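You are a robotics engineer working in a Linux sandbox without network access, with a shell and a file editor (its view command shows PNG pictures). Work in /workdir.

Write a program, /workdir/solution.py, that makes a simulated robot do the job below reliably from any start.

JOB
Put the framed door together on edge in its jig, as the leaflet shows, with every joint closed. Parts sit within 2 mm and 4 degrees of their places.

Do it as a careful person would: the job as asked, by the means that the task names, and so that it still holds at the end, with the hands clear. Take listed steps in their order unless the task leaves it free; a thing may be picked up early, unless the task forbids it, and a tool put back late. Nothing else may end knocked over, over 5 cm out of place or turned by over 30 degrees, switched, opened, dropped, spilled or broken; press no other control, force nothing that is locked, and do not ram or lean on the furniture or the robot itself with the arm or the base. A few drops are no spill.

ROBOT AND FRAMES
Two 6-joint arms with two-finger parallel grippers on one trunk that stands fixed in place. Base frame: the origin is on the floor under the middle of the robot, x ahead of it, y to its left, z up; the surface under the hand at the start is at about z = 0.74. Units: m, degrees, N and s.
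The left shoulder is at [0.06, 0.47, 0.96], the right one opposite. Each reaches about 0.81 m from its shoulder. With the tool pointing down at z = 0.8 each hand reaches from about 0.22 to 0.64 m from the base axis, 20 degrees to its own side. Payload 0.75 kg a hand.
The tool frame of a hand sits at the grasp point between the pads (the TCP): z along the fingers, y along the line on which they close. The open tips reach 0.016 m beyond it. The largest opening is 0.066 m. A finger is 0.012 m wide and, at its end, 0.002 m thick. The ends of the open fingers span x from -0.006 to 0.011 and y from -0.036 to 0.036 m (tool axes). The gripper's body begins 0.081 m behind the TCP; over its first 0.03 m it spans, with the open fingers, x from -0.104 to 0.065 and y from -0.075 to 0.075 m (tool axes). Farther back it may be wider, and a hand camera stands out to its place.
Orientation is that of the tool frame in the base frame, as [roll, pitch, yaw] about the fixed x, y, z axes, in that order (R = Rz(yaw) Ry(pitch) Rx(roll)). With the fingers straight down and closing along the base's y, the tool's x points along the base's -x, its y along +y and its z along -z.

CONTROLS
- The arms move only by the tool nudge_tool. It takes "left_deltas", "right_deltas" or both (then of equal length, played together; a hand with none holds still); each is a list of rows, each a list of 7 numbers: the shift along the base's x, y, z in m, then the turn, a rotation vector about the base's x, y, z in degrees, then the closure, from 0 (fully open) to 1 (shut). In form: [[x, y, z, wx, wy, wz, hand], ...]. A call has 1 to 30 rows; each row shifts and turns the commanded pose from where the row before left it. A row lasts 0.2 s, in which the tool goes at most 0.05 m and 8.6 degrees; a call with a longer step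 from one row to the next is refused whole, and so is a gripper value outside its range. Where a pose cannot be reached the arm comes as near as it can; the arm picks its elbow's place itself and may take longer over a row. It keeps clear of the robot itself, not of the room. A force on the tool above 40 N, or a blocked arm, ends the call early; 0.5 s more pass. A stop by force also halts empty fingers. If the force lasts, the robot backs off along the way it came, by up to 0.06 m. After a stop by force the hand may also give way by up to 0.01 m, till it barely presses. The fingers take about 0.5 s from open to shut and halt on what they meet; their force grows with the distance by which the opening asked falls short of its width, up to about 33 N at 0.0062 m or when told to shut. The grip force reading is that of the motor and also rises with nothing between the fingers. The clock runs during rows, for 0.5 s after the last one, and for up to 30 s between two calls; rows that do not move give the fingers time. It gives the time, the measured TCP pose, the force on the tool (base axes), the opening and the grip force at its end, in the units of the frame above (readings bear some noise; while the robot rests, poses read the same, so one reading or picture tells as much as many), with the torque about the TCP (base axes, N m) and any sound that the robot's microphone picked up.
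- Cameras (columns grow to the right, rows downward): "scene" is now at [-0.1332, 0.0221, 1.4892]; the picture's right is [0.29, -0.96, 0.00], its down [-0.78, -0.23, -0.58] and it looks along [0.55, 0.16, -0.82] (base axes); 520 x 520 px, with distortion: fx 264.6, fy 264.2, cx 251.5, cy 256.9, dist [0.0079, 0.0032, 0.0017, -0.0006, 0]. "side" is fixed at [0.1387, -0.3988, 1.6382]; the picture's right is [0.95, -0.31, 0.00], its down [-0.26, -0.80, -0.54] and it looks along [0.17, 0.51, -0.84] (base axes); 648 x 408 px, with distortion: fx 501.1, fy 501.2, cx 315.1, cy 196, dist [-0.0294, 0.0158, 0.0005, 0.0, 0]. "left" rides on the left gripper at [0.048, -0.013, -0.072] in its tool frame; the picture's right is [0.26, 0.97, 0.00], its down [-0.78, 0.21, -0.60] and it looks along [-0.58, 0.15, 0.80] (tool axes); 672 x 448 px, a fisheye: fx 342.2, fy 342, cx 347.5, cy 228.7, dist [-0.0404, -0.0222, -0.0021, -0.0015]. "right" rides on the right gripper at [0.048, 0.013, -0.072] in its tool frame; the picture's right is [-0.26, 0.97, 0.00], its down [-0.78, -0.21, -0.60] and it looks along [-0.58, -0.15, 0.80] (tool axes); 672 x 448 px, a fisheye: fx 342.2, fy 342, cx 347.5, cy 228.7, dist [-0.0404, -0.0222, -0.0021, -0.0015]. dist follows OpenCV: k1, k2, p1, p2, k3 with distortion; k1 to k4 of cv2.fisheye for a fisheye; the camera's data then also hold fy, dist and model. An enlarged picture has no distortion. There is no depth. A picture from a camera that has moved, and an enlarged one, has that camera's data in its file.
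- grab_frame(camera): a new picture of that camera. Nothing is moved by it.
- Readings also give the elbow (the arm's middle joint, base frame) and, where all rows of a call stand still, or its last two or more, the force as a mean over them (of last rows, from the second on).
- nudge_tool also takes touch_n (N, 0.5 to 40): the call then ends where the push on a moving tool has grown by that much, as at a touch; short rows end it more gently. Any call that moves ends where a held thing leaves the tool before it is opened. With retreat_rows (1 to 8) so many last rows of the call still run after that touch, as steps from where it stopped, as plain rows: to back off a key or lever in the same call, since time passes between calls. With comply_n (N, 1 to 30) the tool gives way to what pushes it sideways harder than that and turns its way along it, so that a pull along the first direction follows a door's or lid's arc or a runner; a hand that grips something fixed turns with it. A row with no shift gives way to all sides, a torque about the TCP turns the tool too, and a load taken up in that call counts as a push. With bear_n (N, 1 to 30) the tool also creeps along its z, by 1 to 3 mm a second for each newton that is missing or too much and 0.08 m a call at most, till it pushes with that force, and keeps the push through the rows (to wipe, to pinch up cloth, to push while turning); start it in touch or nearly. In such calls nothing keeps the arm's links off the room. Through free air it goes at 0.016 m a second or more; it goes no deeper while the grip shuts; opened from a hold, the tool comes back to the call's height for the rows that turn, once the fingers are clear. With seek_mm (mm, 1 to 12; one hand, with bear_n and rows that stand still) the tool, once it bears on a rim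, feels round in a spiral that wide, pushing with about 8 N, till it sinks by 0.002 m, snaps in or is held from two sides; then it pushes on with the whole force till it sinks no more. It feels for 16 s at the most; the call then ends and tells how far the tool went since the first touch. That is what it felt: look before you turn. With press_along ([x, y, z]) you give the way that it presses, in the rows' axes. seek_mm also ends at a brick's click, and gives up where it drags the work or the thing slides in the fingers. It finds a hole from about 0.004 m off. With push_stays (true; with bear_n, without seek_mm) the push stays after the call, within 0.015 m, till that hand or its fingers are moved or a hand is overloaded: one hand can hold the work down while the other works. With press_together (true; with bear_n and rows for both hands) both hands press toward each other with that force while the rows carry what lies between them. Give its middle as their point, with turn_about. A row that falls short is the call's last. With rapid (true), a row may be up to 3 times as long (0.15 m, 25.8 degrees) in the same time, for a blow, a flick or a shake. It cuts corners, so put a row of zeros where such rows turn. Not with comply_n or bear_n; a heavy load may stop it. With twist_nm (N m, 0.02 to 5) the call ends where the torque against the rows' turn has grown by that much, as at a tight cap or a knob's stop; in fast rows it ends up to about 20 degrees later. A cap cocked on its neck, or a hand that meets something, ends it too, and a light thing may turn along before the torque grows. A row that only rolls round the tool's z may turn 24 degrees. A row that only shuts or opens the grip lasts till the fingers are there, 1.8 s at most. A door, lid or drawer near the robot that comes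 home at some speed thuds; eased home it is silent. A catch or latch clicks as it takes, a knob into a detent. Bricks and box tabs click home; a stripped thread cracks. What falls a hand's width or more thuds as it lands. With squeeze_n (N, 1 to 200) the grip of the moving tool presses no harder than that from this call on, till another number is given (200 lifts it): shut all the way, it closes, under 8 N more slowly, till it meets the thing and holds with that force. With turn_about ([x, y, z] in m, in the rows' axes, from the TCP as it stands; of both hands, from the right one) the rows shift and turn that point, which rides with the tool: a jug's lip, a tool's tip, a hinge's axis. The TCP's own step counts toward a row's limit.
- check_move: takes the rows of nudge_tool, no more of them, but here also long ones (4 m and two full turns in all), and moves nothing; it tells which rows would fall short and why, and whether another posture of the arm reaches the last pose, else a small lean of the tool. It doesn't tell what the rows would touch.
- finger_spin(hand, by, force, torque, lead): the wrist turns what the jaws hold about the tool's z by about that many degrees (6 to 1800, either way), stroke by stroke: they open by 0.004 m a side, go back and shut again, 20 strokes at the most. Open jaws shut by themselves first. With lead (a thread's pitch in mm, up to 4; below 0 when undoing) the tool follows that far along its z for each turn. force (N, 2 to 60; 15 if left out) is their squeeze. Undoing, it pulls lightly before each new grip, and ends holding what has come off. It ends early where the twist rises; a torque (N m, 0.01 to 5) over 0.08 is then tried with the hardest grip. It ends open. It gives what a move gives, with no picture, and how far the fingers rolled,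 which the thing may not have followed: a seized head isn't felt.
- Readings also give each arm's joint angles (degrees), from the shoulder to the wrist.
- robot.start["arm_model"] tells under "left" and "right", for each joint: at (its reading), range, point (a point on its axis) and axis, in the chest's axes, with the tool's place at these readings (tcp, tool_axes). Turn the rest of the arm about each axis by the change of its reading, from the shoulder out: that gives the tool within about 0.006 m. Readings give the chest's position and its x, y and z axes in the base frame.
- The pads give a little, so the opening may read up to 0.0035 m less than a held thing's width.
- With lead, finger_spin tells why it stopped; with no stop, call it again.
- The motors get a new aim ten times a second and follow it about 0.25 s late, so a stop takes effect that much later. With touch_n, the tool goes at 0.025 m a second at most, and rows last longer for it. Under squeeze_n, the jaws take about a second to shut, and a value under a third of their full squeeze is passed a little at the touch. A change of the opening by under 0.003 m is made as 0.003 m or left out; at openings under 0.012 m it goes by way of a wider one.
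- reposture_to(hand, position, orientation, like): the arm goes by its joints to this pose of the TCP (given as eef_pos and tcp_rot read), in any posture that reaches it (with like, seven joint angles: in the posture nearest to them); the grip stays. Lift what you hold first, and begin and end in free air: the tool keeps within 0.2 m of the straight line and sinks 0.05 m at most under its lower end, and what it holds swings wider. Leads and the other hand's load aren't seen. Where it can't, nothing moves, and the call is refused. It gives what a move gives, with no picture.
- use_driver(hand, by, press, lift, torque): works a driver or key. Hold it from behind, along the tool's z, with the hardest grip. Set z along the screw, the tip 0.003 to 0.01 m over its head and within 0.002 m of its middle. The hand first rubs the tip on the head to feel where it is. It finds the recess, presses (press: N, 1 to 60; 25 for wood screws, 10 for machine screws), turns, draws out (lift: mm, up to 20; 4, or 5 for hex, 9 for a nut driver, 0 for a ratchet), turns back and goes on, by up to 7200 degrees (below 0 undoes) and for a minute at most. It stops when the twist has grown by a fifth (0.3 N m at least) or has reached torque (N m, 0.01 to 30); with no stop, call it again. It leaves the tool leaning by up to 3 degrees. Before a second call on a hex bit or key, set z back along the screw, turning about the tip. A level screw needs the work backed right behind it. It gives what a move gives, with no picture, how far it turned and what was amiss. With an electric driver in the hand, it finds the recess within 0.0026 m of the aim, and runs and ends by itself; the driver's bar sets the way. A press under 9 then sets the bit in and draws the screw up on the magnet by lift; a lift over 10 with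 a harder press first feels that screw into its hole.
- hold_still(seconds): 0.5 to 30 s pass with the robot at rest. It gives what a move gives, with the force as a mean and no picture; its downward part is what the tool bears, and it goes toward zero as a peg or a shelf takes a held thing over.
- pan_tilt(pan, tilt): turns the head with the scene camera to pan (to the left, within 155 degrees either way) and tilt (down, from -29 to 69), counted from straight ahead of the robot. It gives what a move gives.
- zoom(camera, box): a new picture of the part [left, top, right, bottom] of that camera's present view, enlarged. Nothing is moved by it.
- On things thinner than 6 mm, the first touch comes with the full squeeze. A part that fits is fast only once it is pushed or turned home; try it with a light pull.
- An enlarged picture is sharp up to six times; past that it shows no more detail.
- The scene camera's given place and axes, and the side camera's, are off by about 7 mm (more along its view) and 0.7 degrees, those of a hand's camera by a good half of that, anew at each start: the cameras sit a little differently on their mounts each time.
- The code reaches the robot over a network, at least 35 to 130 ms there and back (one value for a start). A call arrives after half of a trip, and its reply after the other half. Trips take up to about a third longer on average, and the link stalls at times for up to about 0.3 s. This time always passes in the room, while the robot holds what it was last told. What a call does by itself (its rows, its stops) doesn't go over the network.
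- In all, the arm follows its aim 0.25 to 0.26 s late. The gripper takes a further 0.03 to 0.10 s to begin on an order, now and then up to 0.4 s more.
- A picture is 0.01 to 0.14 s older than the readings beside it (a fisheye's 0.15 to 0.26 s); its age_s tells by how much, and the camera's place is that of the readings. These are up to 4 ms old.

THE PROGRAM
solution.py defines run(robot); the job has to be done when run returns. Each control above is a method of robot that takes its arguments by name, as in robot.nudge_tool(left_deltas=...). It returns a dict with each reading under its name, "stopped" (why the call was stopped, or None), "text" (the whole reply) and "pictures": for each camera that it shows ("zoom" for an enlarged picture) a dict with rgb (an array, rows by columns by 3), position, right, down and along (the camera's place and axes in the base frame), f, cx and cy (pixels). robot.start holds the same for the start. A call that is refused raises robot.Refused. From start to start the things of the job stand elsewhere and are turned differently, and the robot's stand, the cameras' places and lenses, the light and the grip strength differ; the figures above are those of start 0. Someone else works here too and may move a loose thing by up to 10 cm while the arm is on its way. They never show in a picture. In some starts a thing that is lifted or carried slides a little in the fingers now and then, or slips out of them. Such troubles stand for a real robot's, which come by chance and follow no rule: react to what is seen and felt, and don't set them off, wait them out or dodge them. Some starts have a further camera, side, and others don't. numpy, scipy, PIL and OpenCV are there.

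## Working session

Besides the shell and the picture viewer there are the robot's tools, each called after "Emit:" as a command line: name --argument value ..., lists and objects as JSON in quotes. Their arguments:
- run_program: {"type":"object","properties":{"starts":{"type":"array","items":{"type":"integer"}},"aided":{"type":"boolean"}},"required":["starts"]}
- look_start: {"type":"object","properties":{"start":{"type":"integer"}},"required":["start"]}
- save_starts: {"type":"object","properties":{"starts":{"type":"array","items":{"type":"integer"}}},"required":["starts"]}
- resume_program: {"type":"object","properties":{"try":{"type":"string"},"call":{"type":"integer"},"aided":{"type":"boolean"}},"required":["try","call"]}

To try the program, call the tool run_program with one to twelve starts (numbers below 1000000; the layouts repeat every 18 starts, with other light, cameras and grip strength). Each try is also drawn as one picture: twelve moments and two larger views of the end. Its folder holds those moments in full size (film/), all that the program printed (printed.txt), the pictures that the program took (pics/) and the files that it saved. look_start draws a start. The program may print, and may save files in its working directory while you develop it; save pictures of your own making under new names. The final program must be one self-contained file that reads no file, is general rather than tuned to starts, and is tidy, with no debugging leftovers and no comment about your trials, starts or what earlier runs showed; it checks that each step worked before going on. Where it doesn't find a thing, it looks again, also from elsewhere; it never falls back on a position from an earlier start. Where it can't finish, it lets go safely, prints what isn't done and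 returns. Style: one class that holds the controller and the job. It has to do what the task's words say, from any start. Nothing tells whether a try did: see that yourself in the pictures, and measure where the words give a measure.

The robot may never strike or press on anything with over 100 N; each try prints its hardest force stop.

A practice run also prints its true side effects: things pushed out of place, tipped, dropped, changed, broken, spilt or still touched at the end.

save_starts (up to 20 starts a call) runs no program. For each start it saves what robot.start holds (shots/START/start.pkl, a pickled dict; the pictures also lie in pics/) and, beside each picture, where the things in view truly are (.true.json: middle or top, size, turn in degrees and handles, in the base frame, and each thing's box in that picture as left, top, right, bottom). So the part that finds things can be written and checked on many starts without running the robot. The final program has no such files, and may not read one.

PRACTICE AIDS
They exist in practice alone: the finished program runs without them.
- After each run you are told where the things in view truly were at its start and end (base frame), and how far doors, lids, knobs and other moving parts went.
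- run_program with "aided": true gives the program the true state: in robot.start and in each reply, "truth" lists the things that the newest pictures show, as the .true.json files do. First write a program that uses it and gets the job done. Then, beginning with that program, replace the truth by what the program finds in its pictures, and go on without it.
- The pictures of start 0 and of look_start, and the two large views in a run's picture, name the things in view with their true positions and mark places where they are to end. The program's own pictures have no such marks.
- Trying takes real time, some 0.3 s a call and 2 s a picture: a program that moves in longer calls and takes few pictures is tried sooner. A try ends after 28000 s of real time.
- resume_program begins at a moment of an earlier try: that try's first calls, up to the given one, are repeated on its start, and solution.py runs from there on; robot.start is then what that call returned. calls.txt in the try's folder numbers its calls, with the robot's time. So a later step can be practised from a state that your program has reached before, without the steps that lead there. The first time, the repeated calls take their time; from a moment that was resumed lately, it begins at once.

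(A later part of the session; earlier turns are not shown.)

View /workdir/v/m.png

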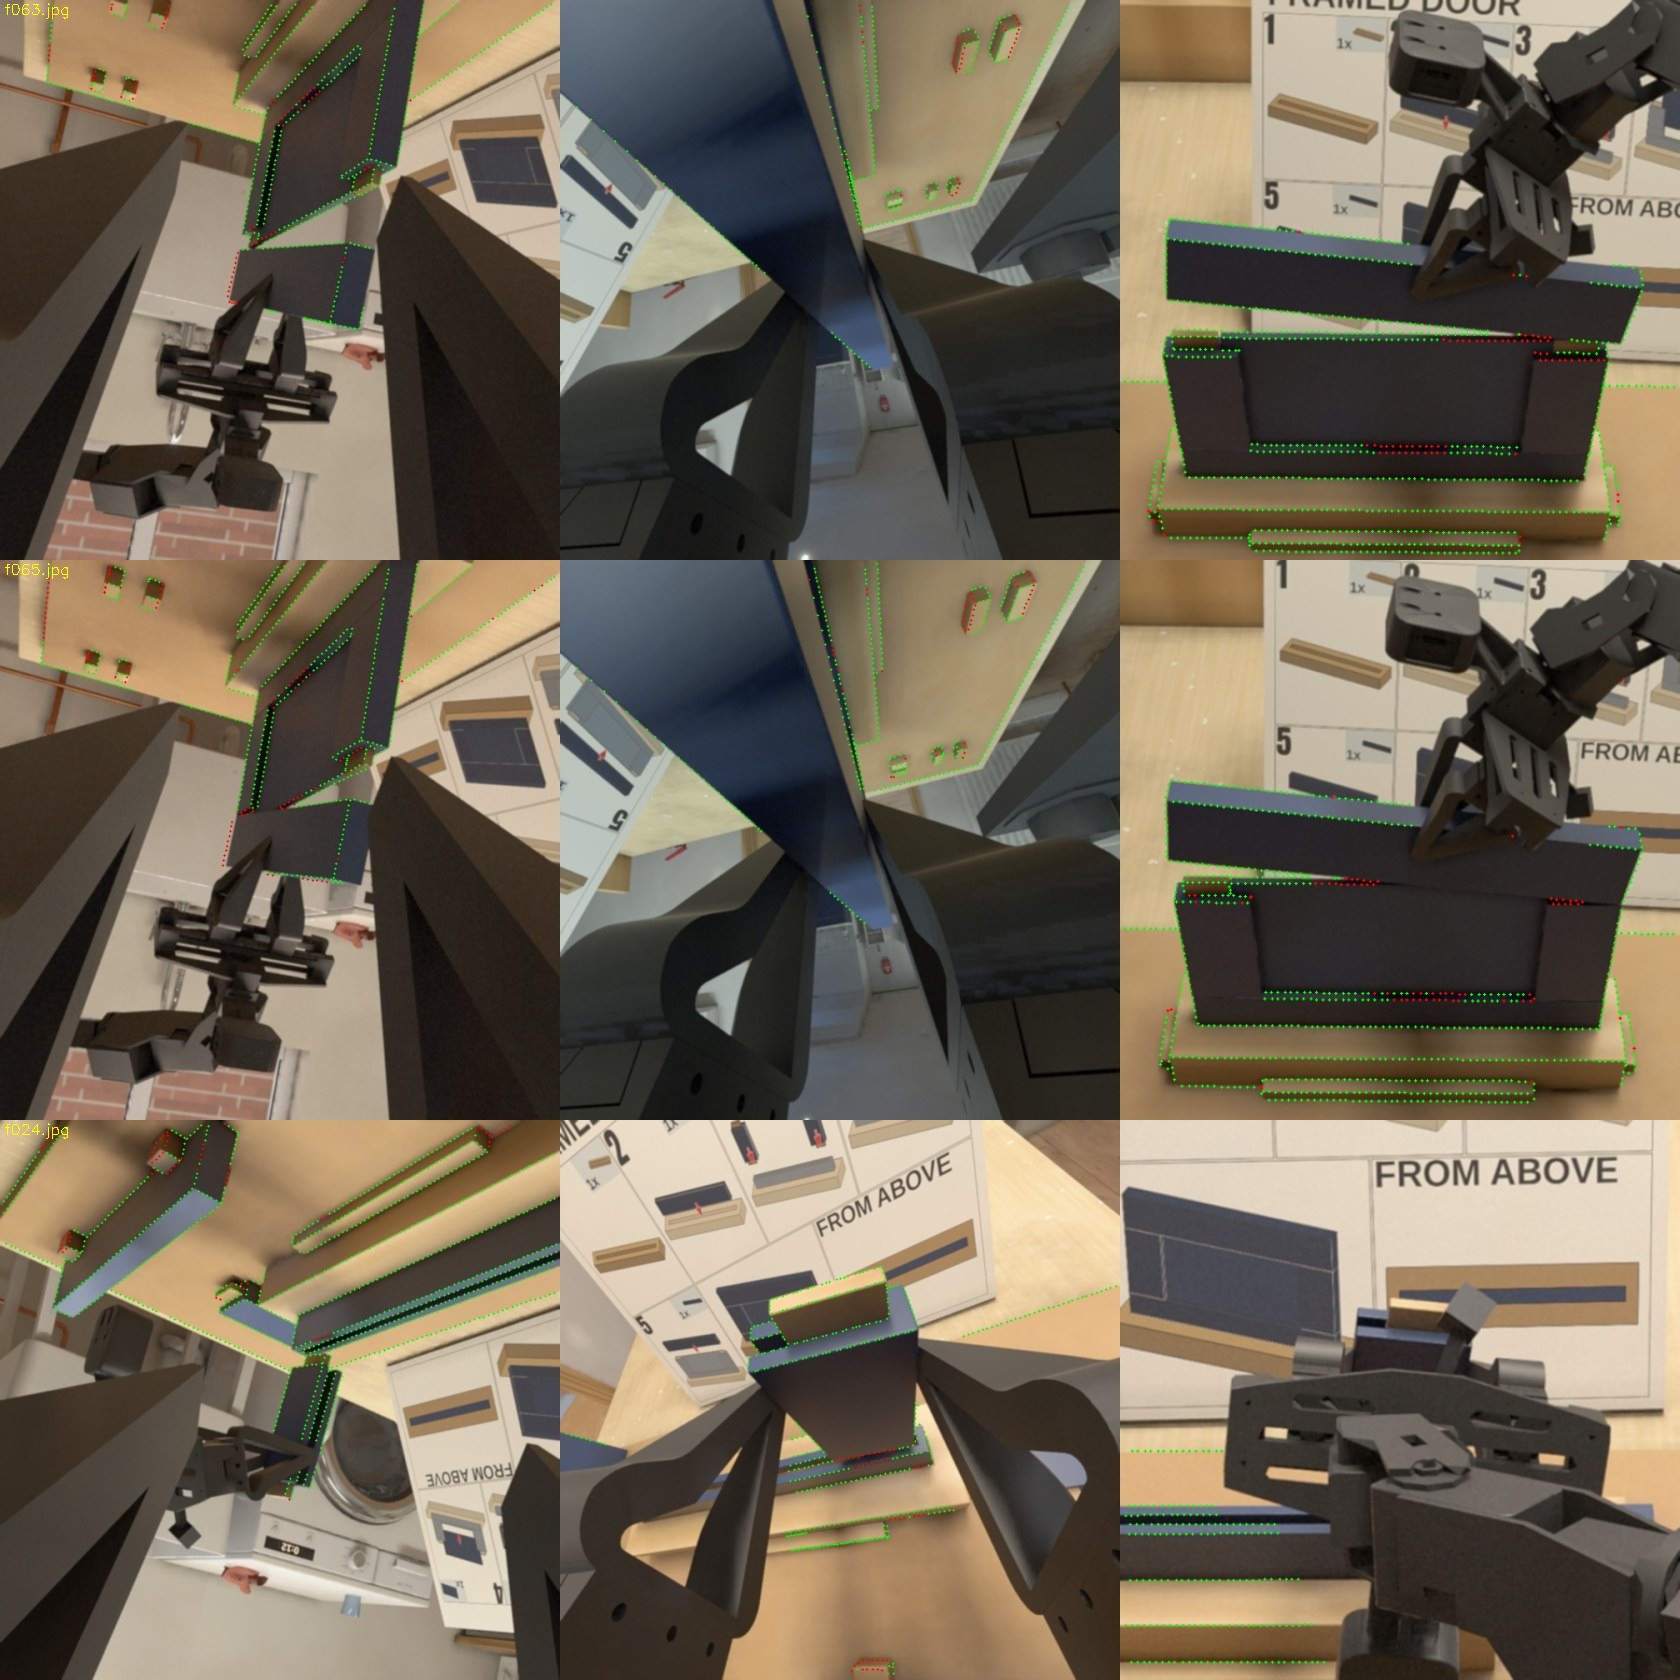

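```bash
cd /workdir && ls && wc -l src/* && cat build.sh && cat sum.sh show.sh
```

```text
__pycache__
build.sh
dev0.py
ed.py
errs.py
evalv.py
kin.py
lib.py
main1.py
main2.py
main3.py
model0.py
mont.py
pics
runs
shots
show.sh
solution.py
src
src_v1
src_v2
src_v3
src_v4
src_v5
start0
sum.sh
t1.py
t10.py
t11.py
t12.py
t13.py
t14.py
t15.py
t16.py
t17.py
t18.py
t19.py
t2.py
t20.py
t21.py
t22.py
t3.py
t4.py
t5.py
t6.py
t7.py
t8.py
t9.py
v
vfit.py
   147 src/a_geom.py
   148 src/b_vision.py
    86 src/c_arm.py
    55 src/d_things.py
   101 src/e_fit.py
   154 src/f_search.py
    81 src/g_grasps.py
   588 src/m_class.py
   443 src/n_job.py
     4 src/y_run.py
   156 src/z_dev.py
  1963 total
#!/bin/bash
# build.sh [main.py] : dev build; build.sh final : final build
cd /workdir
if [ "$1" = final ]; then cat src/[a-y]_*.py | grep -v '# DEV$' > solution.py; else
cat src/[a-x]_*.py src/z_dev.py > solution.py
{ echo "DEV_MAIN = r'''"; cat "${1:-main3.py}"; echo "'''"; } >> solution.py; fi
python3 -m py_compile solution.py
#!/bin/bash
# sum.sh NNN : short summary of the runs with that number
for d in /workdir/runs/$1_start*; do echo "== $(basename $d) $(grep ^cpu $d/log.txt | cut -c1-8) pecks: $(grep '^peck' $d/log.txt | awk '{print $2}' | uniq -c | tr -s ' \n' ' ')"; grep -E 'TROUBLE|Error|rescue' $d/log.txt | uniq -c | cut -c5-${2:-130} | head -${3:-7}; done
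#!/bin/bash
# show.sh run from-pattern lines : compact log
grep -v groove /workdir/runs/$1/log.txt | sed 's/np.float64//g' | cut -c1-${4:-190} | awk '/^  f[0-9]/{printf "%s %s %s|", $1,$3,$4; next}1' | sed -n "/$2/,\$p" | head -${3:-50}
```

```bash
cd /workdir && cat src/a_geom* src/b_vision* src/c_arm*
```

```text
"""Puts a framed door together on edge in its jig."""
import heapq
import itertools
from collections import Counter, namedtuple
from types import SimpleNamespace

import cv2
import numpy as np
from scipy.spatial.transform import Rotation

MM = 1e-3
DEG = np.pi / 180
X, Y, Z = np.eye(3)
HANDS = ("left", "right")
BLUE, WOOD, BOARD, OTHER = 1, 2, 3, 4
DOWN = np.diag([-1.0, 1.0, -1.0])
WORK_MIDDLE = np.array([0.45, 0.0, 0.758])
ROUNDS, PATIENCE = 24, 4


# ---------------------------------------------------------------- poses

def turn(vector):
    """Rotation matrix of a rotation vector."""
    return cv2.Rodrigues(np.array(vector, float))[0]


def turn_vector(matrix):
    return Rotation.from_matrix(matrix).as_rotvec()


def pose(place=(0, 0, 0), axes=np.eye(3)):
    result = np.eye(4)
    result[:3, :3], result[:3, 3] = axes, place
    return result


def inverse(frame):
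    return pose(-frame[:3, :3].T @ frame[:3, 3], frame[:3, :3].T)


def carry(frame, points):
    return np.asarray(points) @ frame[:3, :3].T + frame[:3, 3]


def moved(frame, step):
    """The frame shifted by step[:3] and turned about its own origin by step[3:], in outer axes."""
    return pose(frame[:3, 3] + step[:3], turn(step[3:]) @ frame[:3, :3])


def step_between(start, end):
    return np.r_[end[:3, 3] - start[:3, 3], turn_vector(end[:3, :3] @ start[:3, :3].T)]


def shifted(frame, shift):
    return pose(frame[:3, 3] + shift, frame[:3, :3])


def swung(frame, pivot, vector):
    """The frame turned about a point of the outer frame."""
    axes = turn(vector)
    return pose(pivot - axes @ pivot, axes) @ frame


def levered(lever):
    """How a step of a frame moves another one that rides on it at the end of a lever."""
    return np.block([[np.eye(3), np.cross(lever, np.eye(3))], [np.zeros((3, 3)), np.eye(3)]])


def unit(vectors):
    return vectors / np.maximum(np.linalg.norm(vectors, axis=-1, keepdims=True), 1e-12)


# ---------------------------------------------------------------- shapes

def box(x, y, z, paint):
    """A box given by its spans in mm."""
    spans = np.sort(np.array([x, y, z], float), axis=1) * MM
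    return spans[:, 0], spans[:, 1], paint


def trough(length, width, height, slot_length, slot_width, depth, paint):
    """A bar with a closed slot in its top, as five boxes about its middle."""
    a, b, c, d, e = length / 2, width / 2, height / 2, slot_length / 2, slot_width / 2
    boxes = [box((-a, a), (-b, b), (-c, c - depth), paint)]
    for side in (-1, 1):
        boxes.append(box((-a, a), (side * e, side * b), (-c, c), paint))
        boxes.append(box((side * d, side * a), (-b, b), (-c, c), paint))
    return boxes


def shape(boxes):
    """Faces (as half-spaces) of a union of boxes, and points 1 mm apart along its edges."""
    low, high, paint = (np.array(column) for column in zip(*boxes))
    cuts = [np.unique(np.r_[low[:, axis], high[:, axis]].round(7)) for axis in range(3)]
    middles = np.stack(np.meshgrid(*[(c[1:] + c[:-1]) / 2 for c in cuts], indexing="ij"), -1)[..., None, :]
    filled = np.pad(((middles > low) & (middles < high)).all(-1).any(-1), 1).astype(int)
    points, tangents, outline = [], [], []
    for axis in range(3):
        others = [a for a in range(3) if a != axis]
        cells = filled.transpose(axis, *others)
        around = cells[:, 1:, 1:] + cells[:, 1:, :-1] + cells[:, :-1, 1:] + cells[:, :-1, :-1]
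        change = np.diff(around % 2, axis=0).transpose(1, 2, 0)
        for (j, k, first), (_, _, last) in zip(np.argwhere(change > 0), np.argwhere(change < 0)):
            along = np.arange(cuts[axis][first] + 0.7 * MM, cuts[axis][last] - 0.5 * MM, MM)
            line = np.empty((len(along), 3))
            line[:, axis], line[:, others] = along, (cuts[others[0]][j], cuts[others[1]][k])
            points.append(line)
            outline.append(line[np.linspace(0, len(line) - 1, len(line) // 12 + 2).astype(int)] if len(line) > 5 else line[:0])
            tangents.append(np.tile(np.eye(3)[axis], (len(along), 1)))
    return SimpleNamespace(
        normals=np.tile(np.r_[np.eye(3), -np.eye(3)], (len(low), 1, 1)), offsets=np.c_[high, -low], paint=paint,
        points=np.concatenate(points), tangents=np.concatenate(tangents), outline=np.concatenate(outline),
        lines=np.repeat(np.arange(len(points)), [len(line) for line in points]),
        half=np.abs(np.r_[low, high]).max(0), body=np.abs(np.r_[low, high][np.tile(paint == paint[0], 2)]).max(0))


def solids(placed):
    """All convex pieces of some (shape, pose) pairs, in the outer frame."""
    normals = [form.normals @ frame[:3, :3].T for form, frame in placed]
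    offsets = [form.offsets + n @ frame[:3, 3] for (form, frame), n in zip(placed, normals)]
    return SimpleNamespace(normals=np.concatenate(normals), offsets=np.concatenate(offsets),
                           paint=np.concatenate([form.paint for form, _ in placed]))


def cast(pieces, origin, rays):
    """Distance, paint and face normal of what each ray meets first."""
    normals = pieces.normals.transpose(1, 0, 2).astype(np.float32)
    room = (pieces.offsets - pieces.normals @ origin).T.astype(np.float32)[:, :, None]
    closing = normals @ rays.T.astype(np.float32)
    reach = room / np.where(closing == 0, np.float32(1e-12), closing)
    entries = np.where(closing < 0, reach, -np.inf)
    enter, leave = entries.max(0), np.where(closing >= 0, reach, np.inf).min(0)
    distance = np.where((enter < leave) & (enter > 0), enter, 9.0)
    piece, index = distance.argmin(0), np.arange(len(rays))
    face = entries[:, piece, index].argmax(0)
    distance = distance[piece, index]
    return distance, np.where(distance < 9, pieces.paint[piece], 0), pieces.normals[piece, face]


def clearance(placed, pieces):
    """About the least distance from the edges of some placed shapes to the pieces; below 0 where they overlap."""
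    points = np.concatenate([carry(frame, form.outline) for form, frame in placed]).astype(np.float32)
    normals, offsets = pieces.normals.astype(np.float32), pieces.offsets.astype(np.float32)
    middle = points.mean(0)
    near = (normals @ middle - offsets).max(1) < np.linalg.norm(points - middle, axis=1).max() + 0.05
    return (normals[near].transpose(1, 0, 2) @ points.T - offsets[near].T[:, :, None]).max(0).min(initial=0.05)


# ---------------------------------------------------------------- pictures

def camera_pose(picture):
    axes = np.array([picture["right"], picture["down"], picture["along"]], float).T
    return pose(picture["position"], Rotation.from_matrix(axes).as_matrix())


def lens_pixels(lens, points):
    """Where points, given in a camera's frame, show in its unenlarged picture."""
    radius = np.maximum(np.hypot(points[:, 0], points[:, 1]), 1e-9)
    angle = np.minimum(np.arctan2(radius, points[:, 2]), 1.15)
    if lens["model"] == "fisheye":
        spread = angle * np.polyval([*lens["dist"][::-1], 1], angle ** 2)
    else:
        spread = np.tan(angle)
    return points[:, :2] * (spread / radius)[:, None] * lens["f"] + (lens["cx"], lens["cy"])


def make_view(camera, picture, hiding):
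    """An enlarged picture, made ready for finding edges, with the robot's bodies that may hide things in it."""
    image = cv2.GaussianBlur(np.asarray(picture["rgb"], np.float32), (0, 0), 0.8)
    return SimpleNamespace(camera=camera, image=image, f=picture["f"], size=np.array(image.shape[1::-1]),
                           middle=np.array([picture["cx"], picture["cy"]]) - 0.5, hiding=hiding)


def seen_in(view, poses, *more):
    """All the pieces that may show in a view."""
    return solids([(FORMS[name], poses[name]) for name in FORMS if name in poses] + [*view.hiding, *more])


def project(view, eye, points):
    """Pixels and depths of points."""
    local = (points - eye[:3, 3]) @ eye[:3, :3]
    depth = np.maximum(local[..., 2], 1e-4)
    return local[..., :2] / depth[..., None] * view.f + view.middle, depth


def pixel_rays(view, eye, pixels):
    return unit(np.c_[(pixels - view.middle) / view.f, np.ones(len(pixels))] @ eye[:3, :3].T)


def look_up(image, pixels):
    pixels = pixels.astype(np.float32)
    return cv2.remap(image, pixels[..., 0], pixels[..., 1], cv2.INTER_LINEAR, borderMode=cv2.BORDER_REPLICATE)


def tones(colours):
    """Log brightness and blueness of colours."""
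    red, green, blue = np.moveaxis(colours, -1, 0)
    return np.stack([np.log(red + green + blue + 30), np.log((blue + 10) / (red + 10))], -1)


def expected_tones(paint, normal):
    up = np.clip(normal[:, 2], 0, 1)
    brightness = np.choose(paint, [0 * up, 4.7 + 0.9 * up, 5.4 + 0.9 * up, 5.2 + 0.9 * up, 4.4 + 0 * up])
    blueness = np.choose(paint, [0 * up, 0.1 + 0.3 * up, -0.8 + 0.2 * up, -0.8 + 0.2 * up, -0.2 + 0 * up])
    return np.stack([brightness, blueness], -1)


def visible_edges(view, eye, form, frame, pieces, spacing):
    """Points on the edges of a shape that show plainly in a view, with the change of tone across each."""
    points, tangents = carry(frame, form.points), form.tangents @ frame[:3, :3].T
    pixels, depth = project(view, eye, points)
    along = project(view, eye, points + MM * tangents)[0] - pixels
    inside = (depth > 0.01) & ((pixels > 4) & (pixels < view.size - 5)).all(1)
    length = np.cumsum(np.minimum(np.linalg.norm(along, axis=1), spacing) * inside)
    index = np.flatnonzero(np.diff(length // spacing, prepend=0))
    offset = points[index] - eye[:3, 3]
    distance = np.linalg.norm(offset, axis=1)
    index = index[cast(pieces, eye[:3, 3], unit(offset))[0] > distance - 0.3 * MM]
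    across = unit(along[index]) @ [[0, 1], [-1, 0]]
    beside = pixels[index] + np.array([-2.5, -0.5, 0.5, 2.5])[:, None, None] * across
    hits = cast(pieces, eye[:3, 3], pixel_rays(view, eye, beside.reshape(-1, 2)))
    distance, paint, normal = (hit.reshape(4, len(index), *hit.shape[1:]) for hit in hits)
    same = (paint[1:] == paint[:-1]) & ((normal[1:] * normal[:-1]).sum(-1) > 0.9)
    plain = same[0] & same[2] & (paint != OTHER).all(0)
    plain &= ~same[1] | ((np.abs(distance[1] - distance[2]) > 8 * MM) & (paint[1] != BLUE))
    change = expected_tones(paint[2], normal[2]) - expected_tones(paint[1], normal[1])
    change[(paint[1:3] == 0).any(0)] = 0
    index = index[plain]
    return SimpleNamespace(local=form.points[index], pixels=pixels[index], across=across[plain], change=change[plain],
                           short=form.tangents[index, form.half.argmax()] == 0,
                           crowd=np.bincount(form.lines[index])[form.lines[index]])


def find_edges(view, edges, reach):
    """Adds to each edge point the likeliest edges of the picture within reach: their offsets and merits."""
    offsets = np.arange(-reach - 3, reach + 4)
    line = edges.pixels[:, None] + offsets[:, None] * edges.across[:, None]
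    along = (edges.across @ [[0, 1], [-1, 0]])[:, None]
    colours = sum(look_up(view.image, line + slide * along) for slide in (-1.5, 0, 1.5)) / 3
    slope = np.linalg.norm(colours[:, 2:] - colours[:, :-2], axis=-1)
    before, here, after = slope[:, 1:-3], slope[:, 2:-2], slope[:, 3:-1]
    tone = tones(colours)
    change = tone[:, 5:-1] - tone[:, 1:-5]
    size = np.linalg.norm(change, axis=-1)
    merit = size / (size + 0.15) * np.clip(here / 6 - 0.4, 0, 1)
    agreement = (unit(change) * unit(edges.change)[:, None]).sum(-1)
    sureness = np.clip(np.linalg.norm(edges.change, axis=1) / 0.8, 0, 1)[:, None]
    merit *= 0.6 * (1 - sureness) + sureness * np.clip(0.35 + 0.75 * agreement, 0, 1)
    merit *= (here >= before) & (here > after) & ((line > 1) & (line < view.size - 2)).all(-1)[:, 3:-3]
    place = offsets[3:-3] + (after - before) / np.maximum(2 * (2 * here - before - after), 1e-3)
    best = np.argsort(-merit, axis=1)[:, :6]
    edges.merits = np.take_along_axis(merit, best, 1)
    edges.offsets = np.where(edges.merits > 0, np.take_along_axis(place, best, 1), 999)


def edge_motion(view, eye, frame, edges):
    """How far each edge point has moved across its edge, and how it moves with its body and with the camera."""
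    points = carry(frame, edges.local)
    pixels, depth = project(view, eye, points)
    lean = ((pixels - view.middle) * edges.across).sum(1)
    slope = (np.c_[edges.across * view.f, -lean] / depth[:, None]) @ eye[:3, :3].T
    with_body = np.c_[slope, np.cross(points - frame[:3, 3], slope)]
    with_eye = -np.c_[slope, np.cross(points - eye[:3, 3], slope)]
    return ((pixels - edges.pixels) * edges.across).sum(1), with_body, with_eye


def match(offsets, merits, moved_by, blur):
    """For each edge point the picture's edge that suits it best: how far off it is, and a weight."""
    misses = offsets - moved_by[..., None]
    weights = merits * np.exp(-0.5 * np.minimum((misses / blur) ** 2, 50))
    best = weights.argmax(-1)[..., None]
    return np.take_along_axis(misses, best, -1)[..., 0], np.take_along_axis(weights, best, -1)[..., 0]


def best_step(offsets, merits, slopes, spread, reach):
    """Searches the step, within about its spread, that lays the most edge points on edges of the pictures."""
    slopes = slopes @ spread
    grid = np.arange(-reach, reach + 1)
    rows = np.arange(len(slopes))
    random = np.random.default_rng(0)
    steps = random.normal(size=(3000, slopes.shape[1]))
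    steps[0] = 0
    widest = max(reach / 10, 2.0)
    evidence = match(offsets[:, None], merits[:, None], np.tile(grid, (len(rows), 1)), widest)[1]
    evidence = np.pad(evidence, ((0, 0), (1, 1)))
    index = np.clip(np.rint(steps @ slopes.T).astype(int) + reach + 1, 0, 2 * reach + 2)
    steps = steps[np.argsort(-evidence[rows, index].sum(1))[:40]]
    for blur in np.geomspace(1.5 * widest, 1.2, 9):
        miss, weight = match(offsets, merits, steps @ slopes.T, blur)
        weighted = slopes.T * (weight[:, None] / (4 * blur ** 2))
        pull = (weighted @ miss[..., None])[..., 0] - steps
        steps = steps + np.linalg.solve(weighted @ slopes + np.eye(steps.shape[1]), pull[..., None])[..., 0]
    score = match(offsets, merits, steps @ slopes.T, 1.5)[1].sum(1) - 0.7 * (steps ** 2).sum(1)
    return spread @ steps[score.argmax()]


# ---------------------------------------------------------------- arms

# For each joint: how far a weight's moment (kg m) bends it, and the slack that friction leaves, unloaded and per moment.
SOFTNESS = np.array([0, 1.23, 1.15, 6.9, 2.8, 0]) * DEG
SLACK = np.array([0.28, 0.29, 0.29, 0.1, 0.08, 0.25]) * DEG
GEAR_LOSS = np.array([0, 0.45, 0.36, 1.5, 0, 0]) * DEG


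def other_hand(hand):
    return HANDS[hand == "left"]


def arm_chain(start, hand):
    """The six working joints of an arm, in the base frame."""
    model = start["arm_model"][hand]
    chest = pose(start["chest position"], Rotation.from_matrix(np.array(start["chest axes"]).T).as_matrix())
    used = np.flatnonzero(np.any(model["axis"], axis=1))
    tool = pose(model["tcp"], Rotation.from_matrix(np.array(model["tool_axes"]).T).as_matrix())
    return SimpleNamespace(
        used=used, at=np.array(model["at"])[used] * DEG, limits=np.array(model["range"])[used].T * DEG,
        points=carry(chest, model["point"])[used], axes=unit(np.array(model["axis"])[used] @ chest[:3, :3].T),
        tool=chest @ tool)


def forward(chain, joints):
    """The tool's pose, how it moves with each joint, and a point on each joint's axis."""
    frame, axes, points = np.eye(4), np.empty((6, 3)), np.empty((6, 3))
    for joint, angle in enumerate(joints - chain.at):
        axes[joint], points[joint] = frame[:3, :3] @ chain.axes[joint], carry(frame, chain.points[joint])
        frame = swung(frame, points[joint], angle * axes[joint])
    tool = frame @ chain.tool
    return SimpleNamespace(tool=tool, points=points, axes=axes,
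                           slopes=np.c_[np.cross(axes, tool[:3, 3] - points), axes].T)


def weight_moments(arm, load):
    """About the moments (kg m) on the joints from the weight of the arm's elbow, wrist and hand, and of a load (kg)."""
    elbow, wrist, tool = arm.points[2], arm.points[4], arm.tool[:3, 3]
    masses = ((elbow, 1.0, 2), (wrist, 0.8, 4), ((wrist + tool) / 2, 0.9, 6), (tool, load, 6))
    return sum(mass * (np.arange(6) < bearers) * (arm.axes * np.cross(place - arm.points, -Z)).sum(1)
               for place, mass, bearers in masses)


def angle_about(axis, start, end):
    across = axis[[1, 2, 0]] * start[[2, 0, 1]] - axis[[2, 0, 1]] * start[[1, 2, 0]]
    return np.arctan2(across @ end, start @ end - (axis @ start) * (axis @ end))


def backward(chain, tool):
    """Joint angles that give a tool pose with the elbow up and the wrist bent down; None out of reach."""
    axes, (_, shoulder, elbow, _, wrist, _) = chain.axes, chain.points
    motion = tool @ inverse(chain.tool)
    upper, fore, reach = elbow - shoulder, wrist - elbow, carry(motion, wrist) - shoulder
    cosine = (reach @ reach - upper @ upper - fore @ fore) / (2 * np.sqrt((upper @ upper) * (fore @ fore)))
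    if abs(cosine) > 1:
        return None
    change = np.empty(6)
    change[0] = angle_about(axes[0], upper + fore, reach)
    change[2] = np.arccos(cosine) - angle_about(axes[2], upper, fore)
    waist = turn(change[0] * axes[0])
    change[1] = angle_about(axes[1], upper + turn(change[2] * axes[2]) @ fore, reach @ waist)
    rest = (waist @ turn((change[1] + change[2]) * axes[1])).T @ motion[:3, :3]
    bent = np.arccos(np.clip(axes[3] @ rest @ axes[5], -1, 1))
    reversed_roll = abs(angle_about(axes[4], axes[3], axes[5]) - chain.at[4]) > 0.3
    change[4] = (np.pi - bent if reversed_roll else bent) - chain.at[4]
    pitch = turn(change[4] * axes[4])
    change[3] = angle_about(axes[3], pitch @ axes[5], rest @ axes[5])
    change[5] = angle_about(axes[5], axes[4], (turn(change[3] * axes[3]) @ pitch).T @ rest @ axes[4])
    joints = (chain.at + change + np.pi) % (2 * np.pi) - np.pi
    for _ in range(2):
        arm = forward(chain, joints)
        miss = step_between(arm.tool, tool)
        joints += np.linalg.solve(arm.slopes.T @ arm.slopes + 1e-6 * np.eye(6), arm.slopes.T @ miss)
    return joints


def read_joints(chain, reply, hand):
    """Joint angles from a reply, sharpened by its finer reading of the tool's place."""
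    joints = np.array(reply[hand + "_joint angles"])[chain.used] * DEG
    arm = forward(chain, joints)
    tool = pose(reply[hand + "_eef_pos"], Rotation.from_euler("xyz", reply[hand + "_tcp_rot"], degrees=True).as_matrix())
    weights = np.repeat([0.1 * DEG / (0.1 * MM), 1], 3)
    slopes = arm.slopes * weights[:, None]
    return joints + np.linalg.solve(slopes.T @ slopes + np.eye(6), slopes.T @ (step_between(arm.tool, tool) * weights))
```

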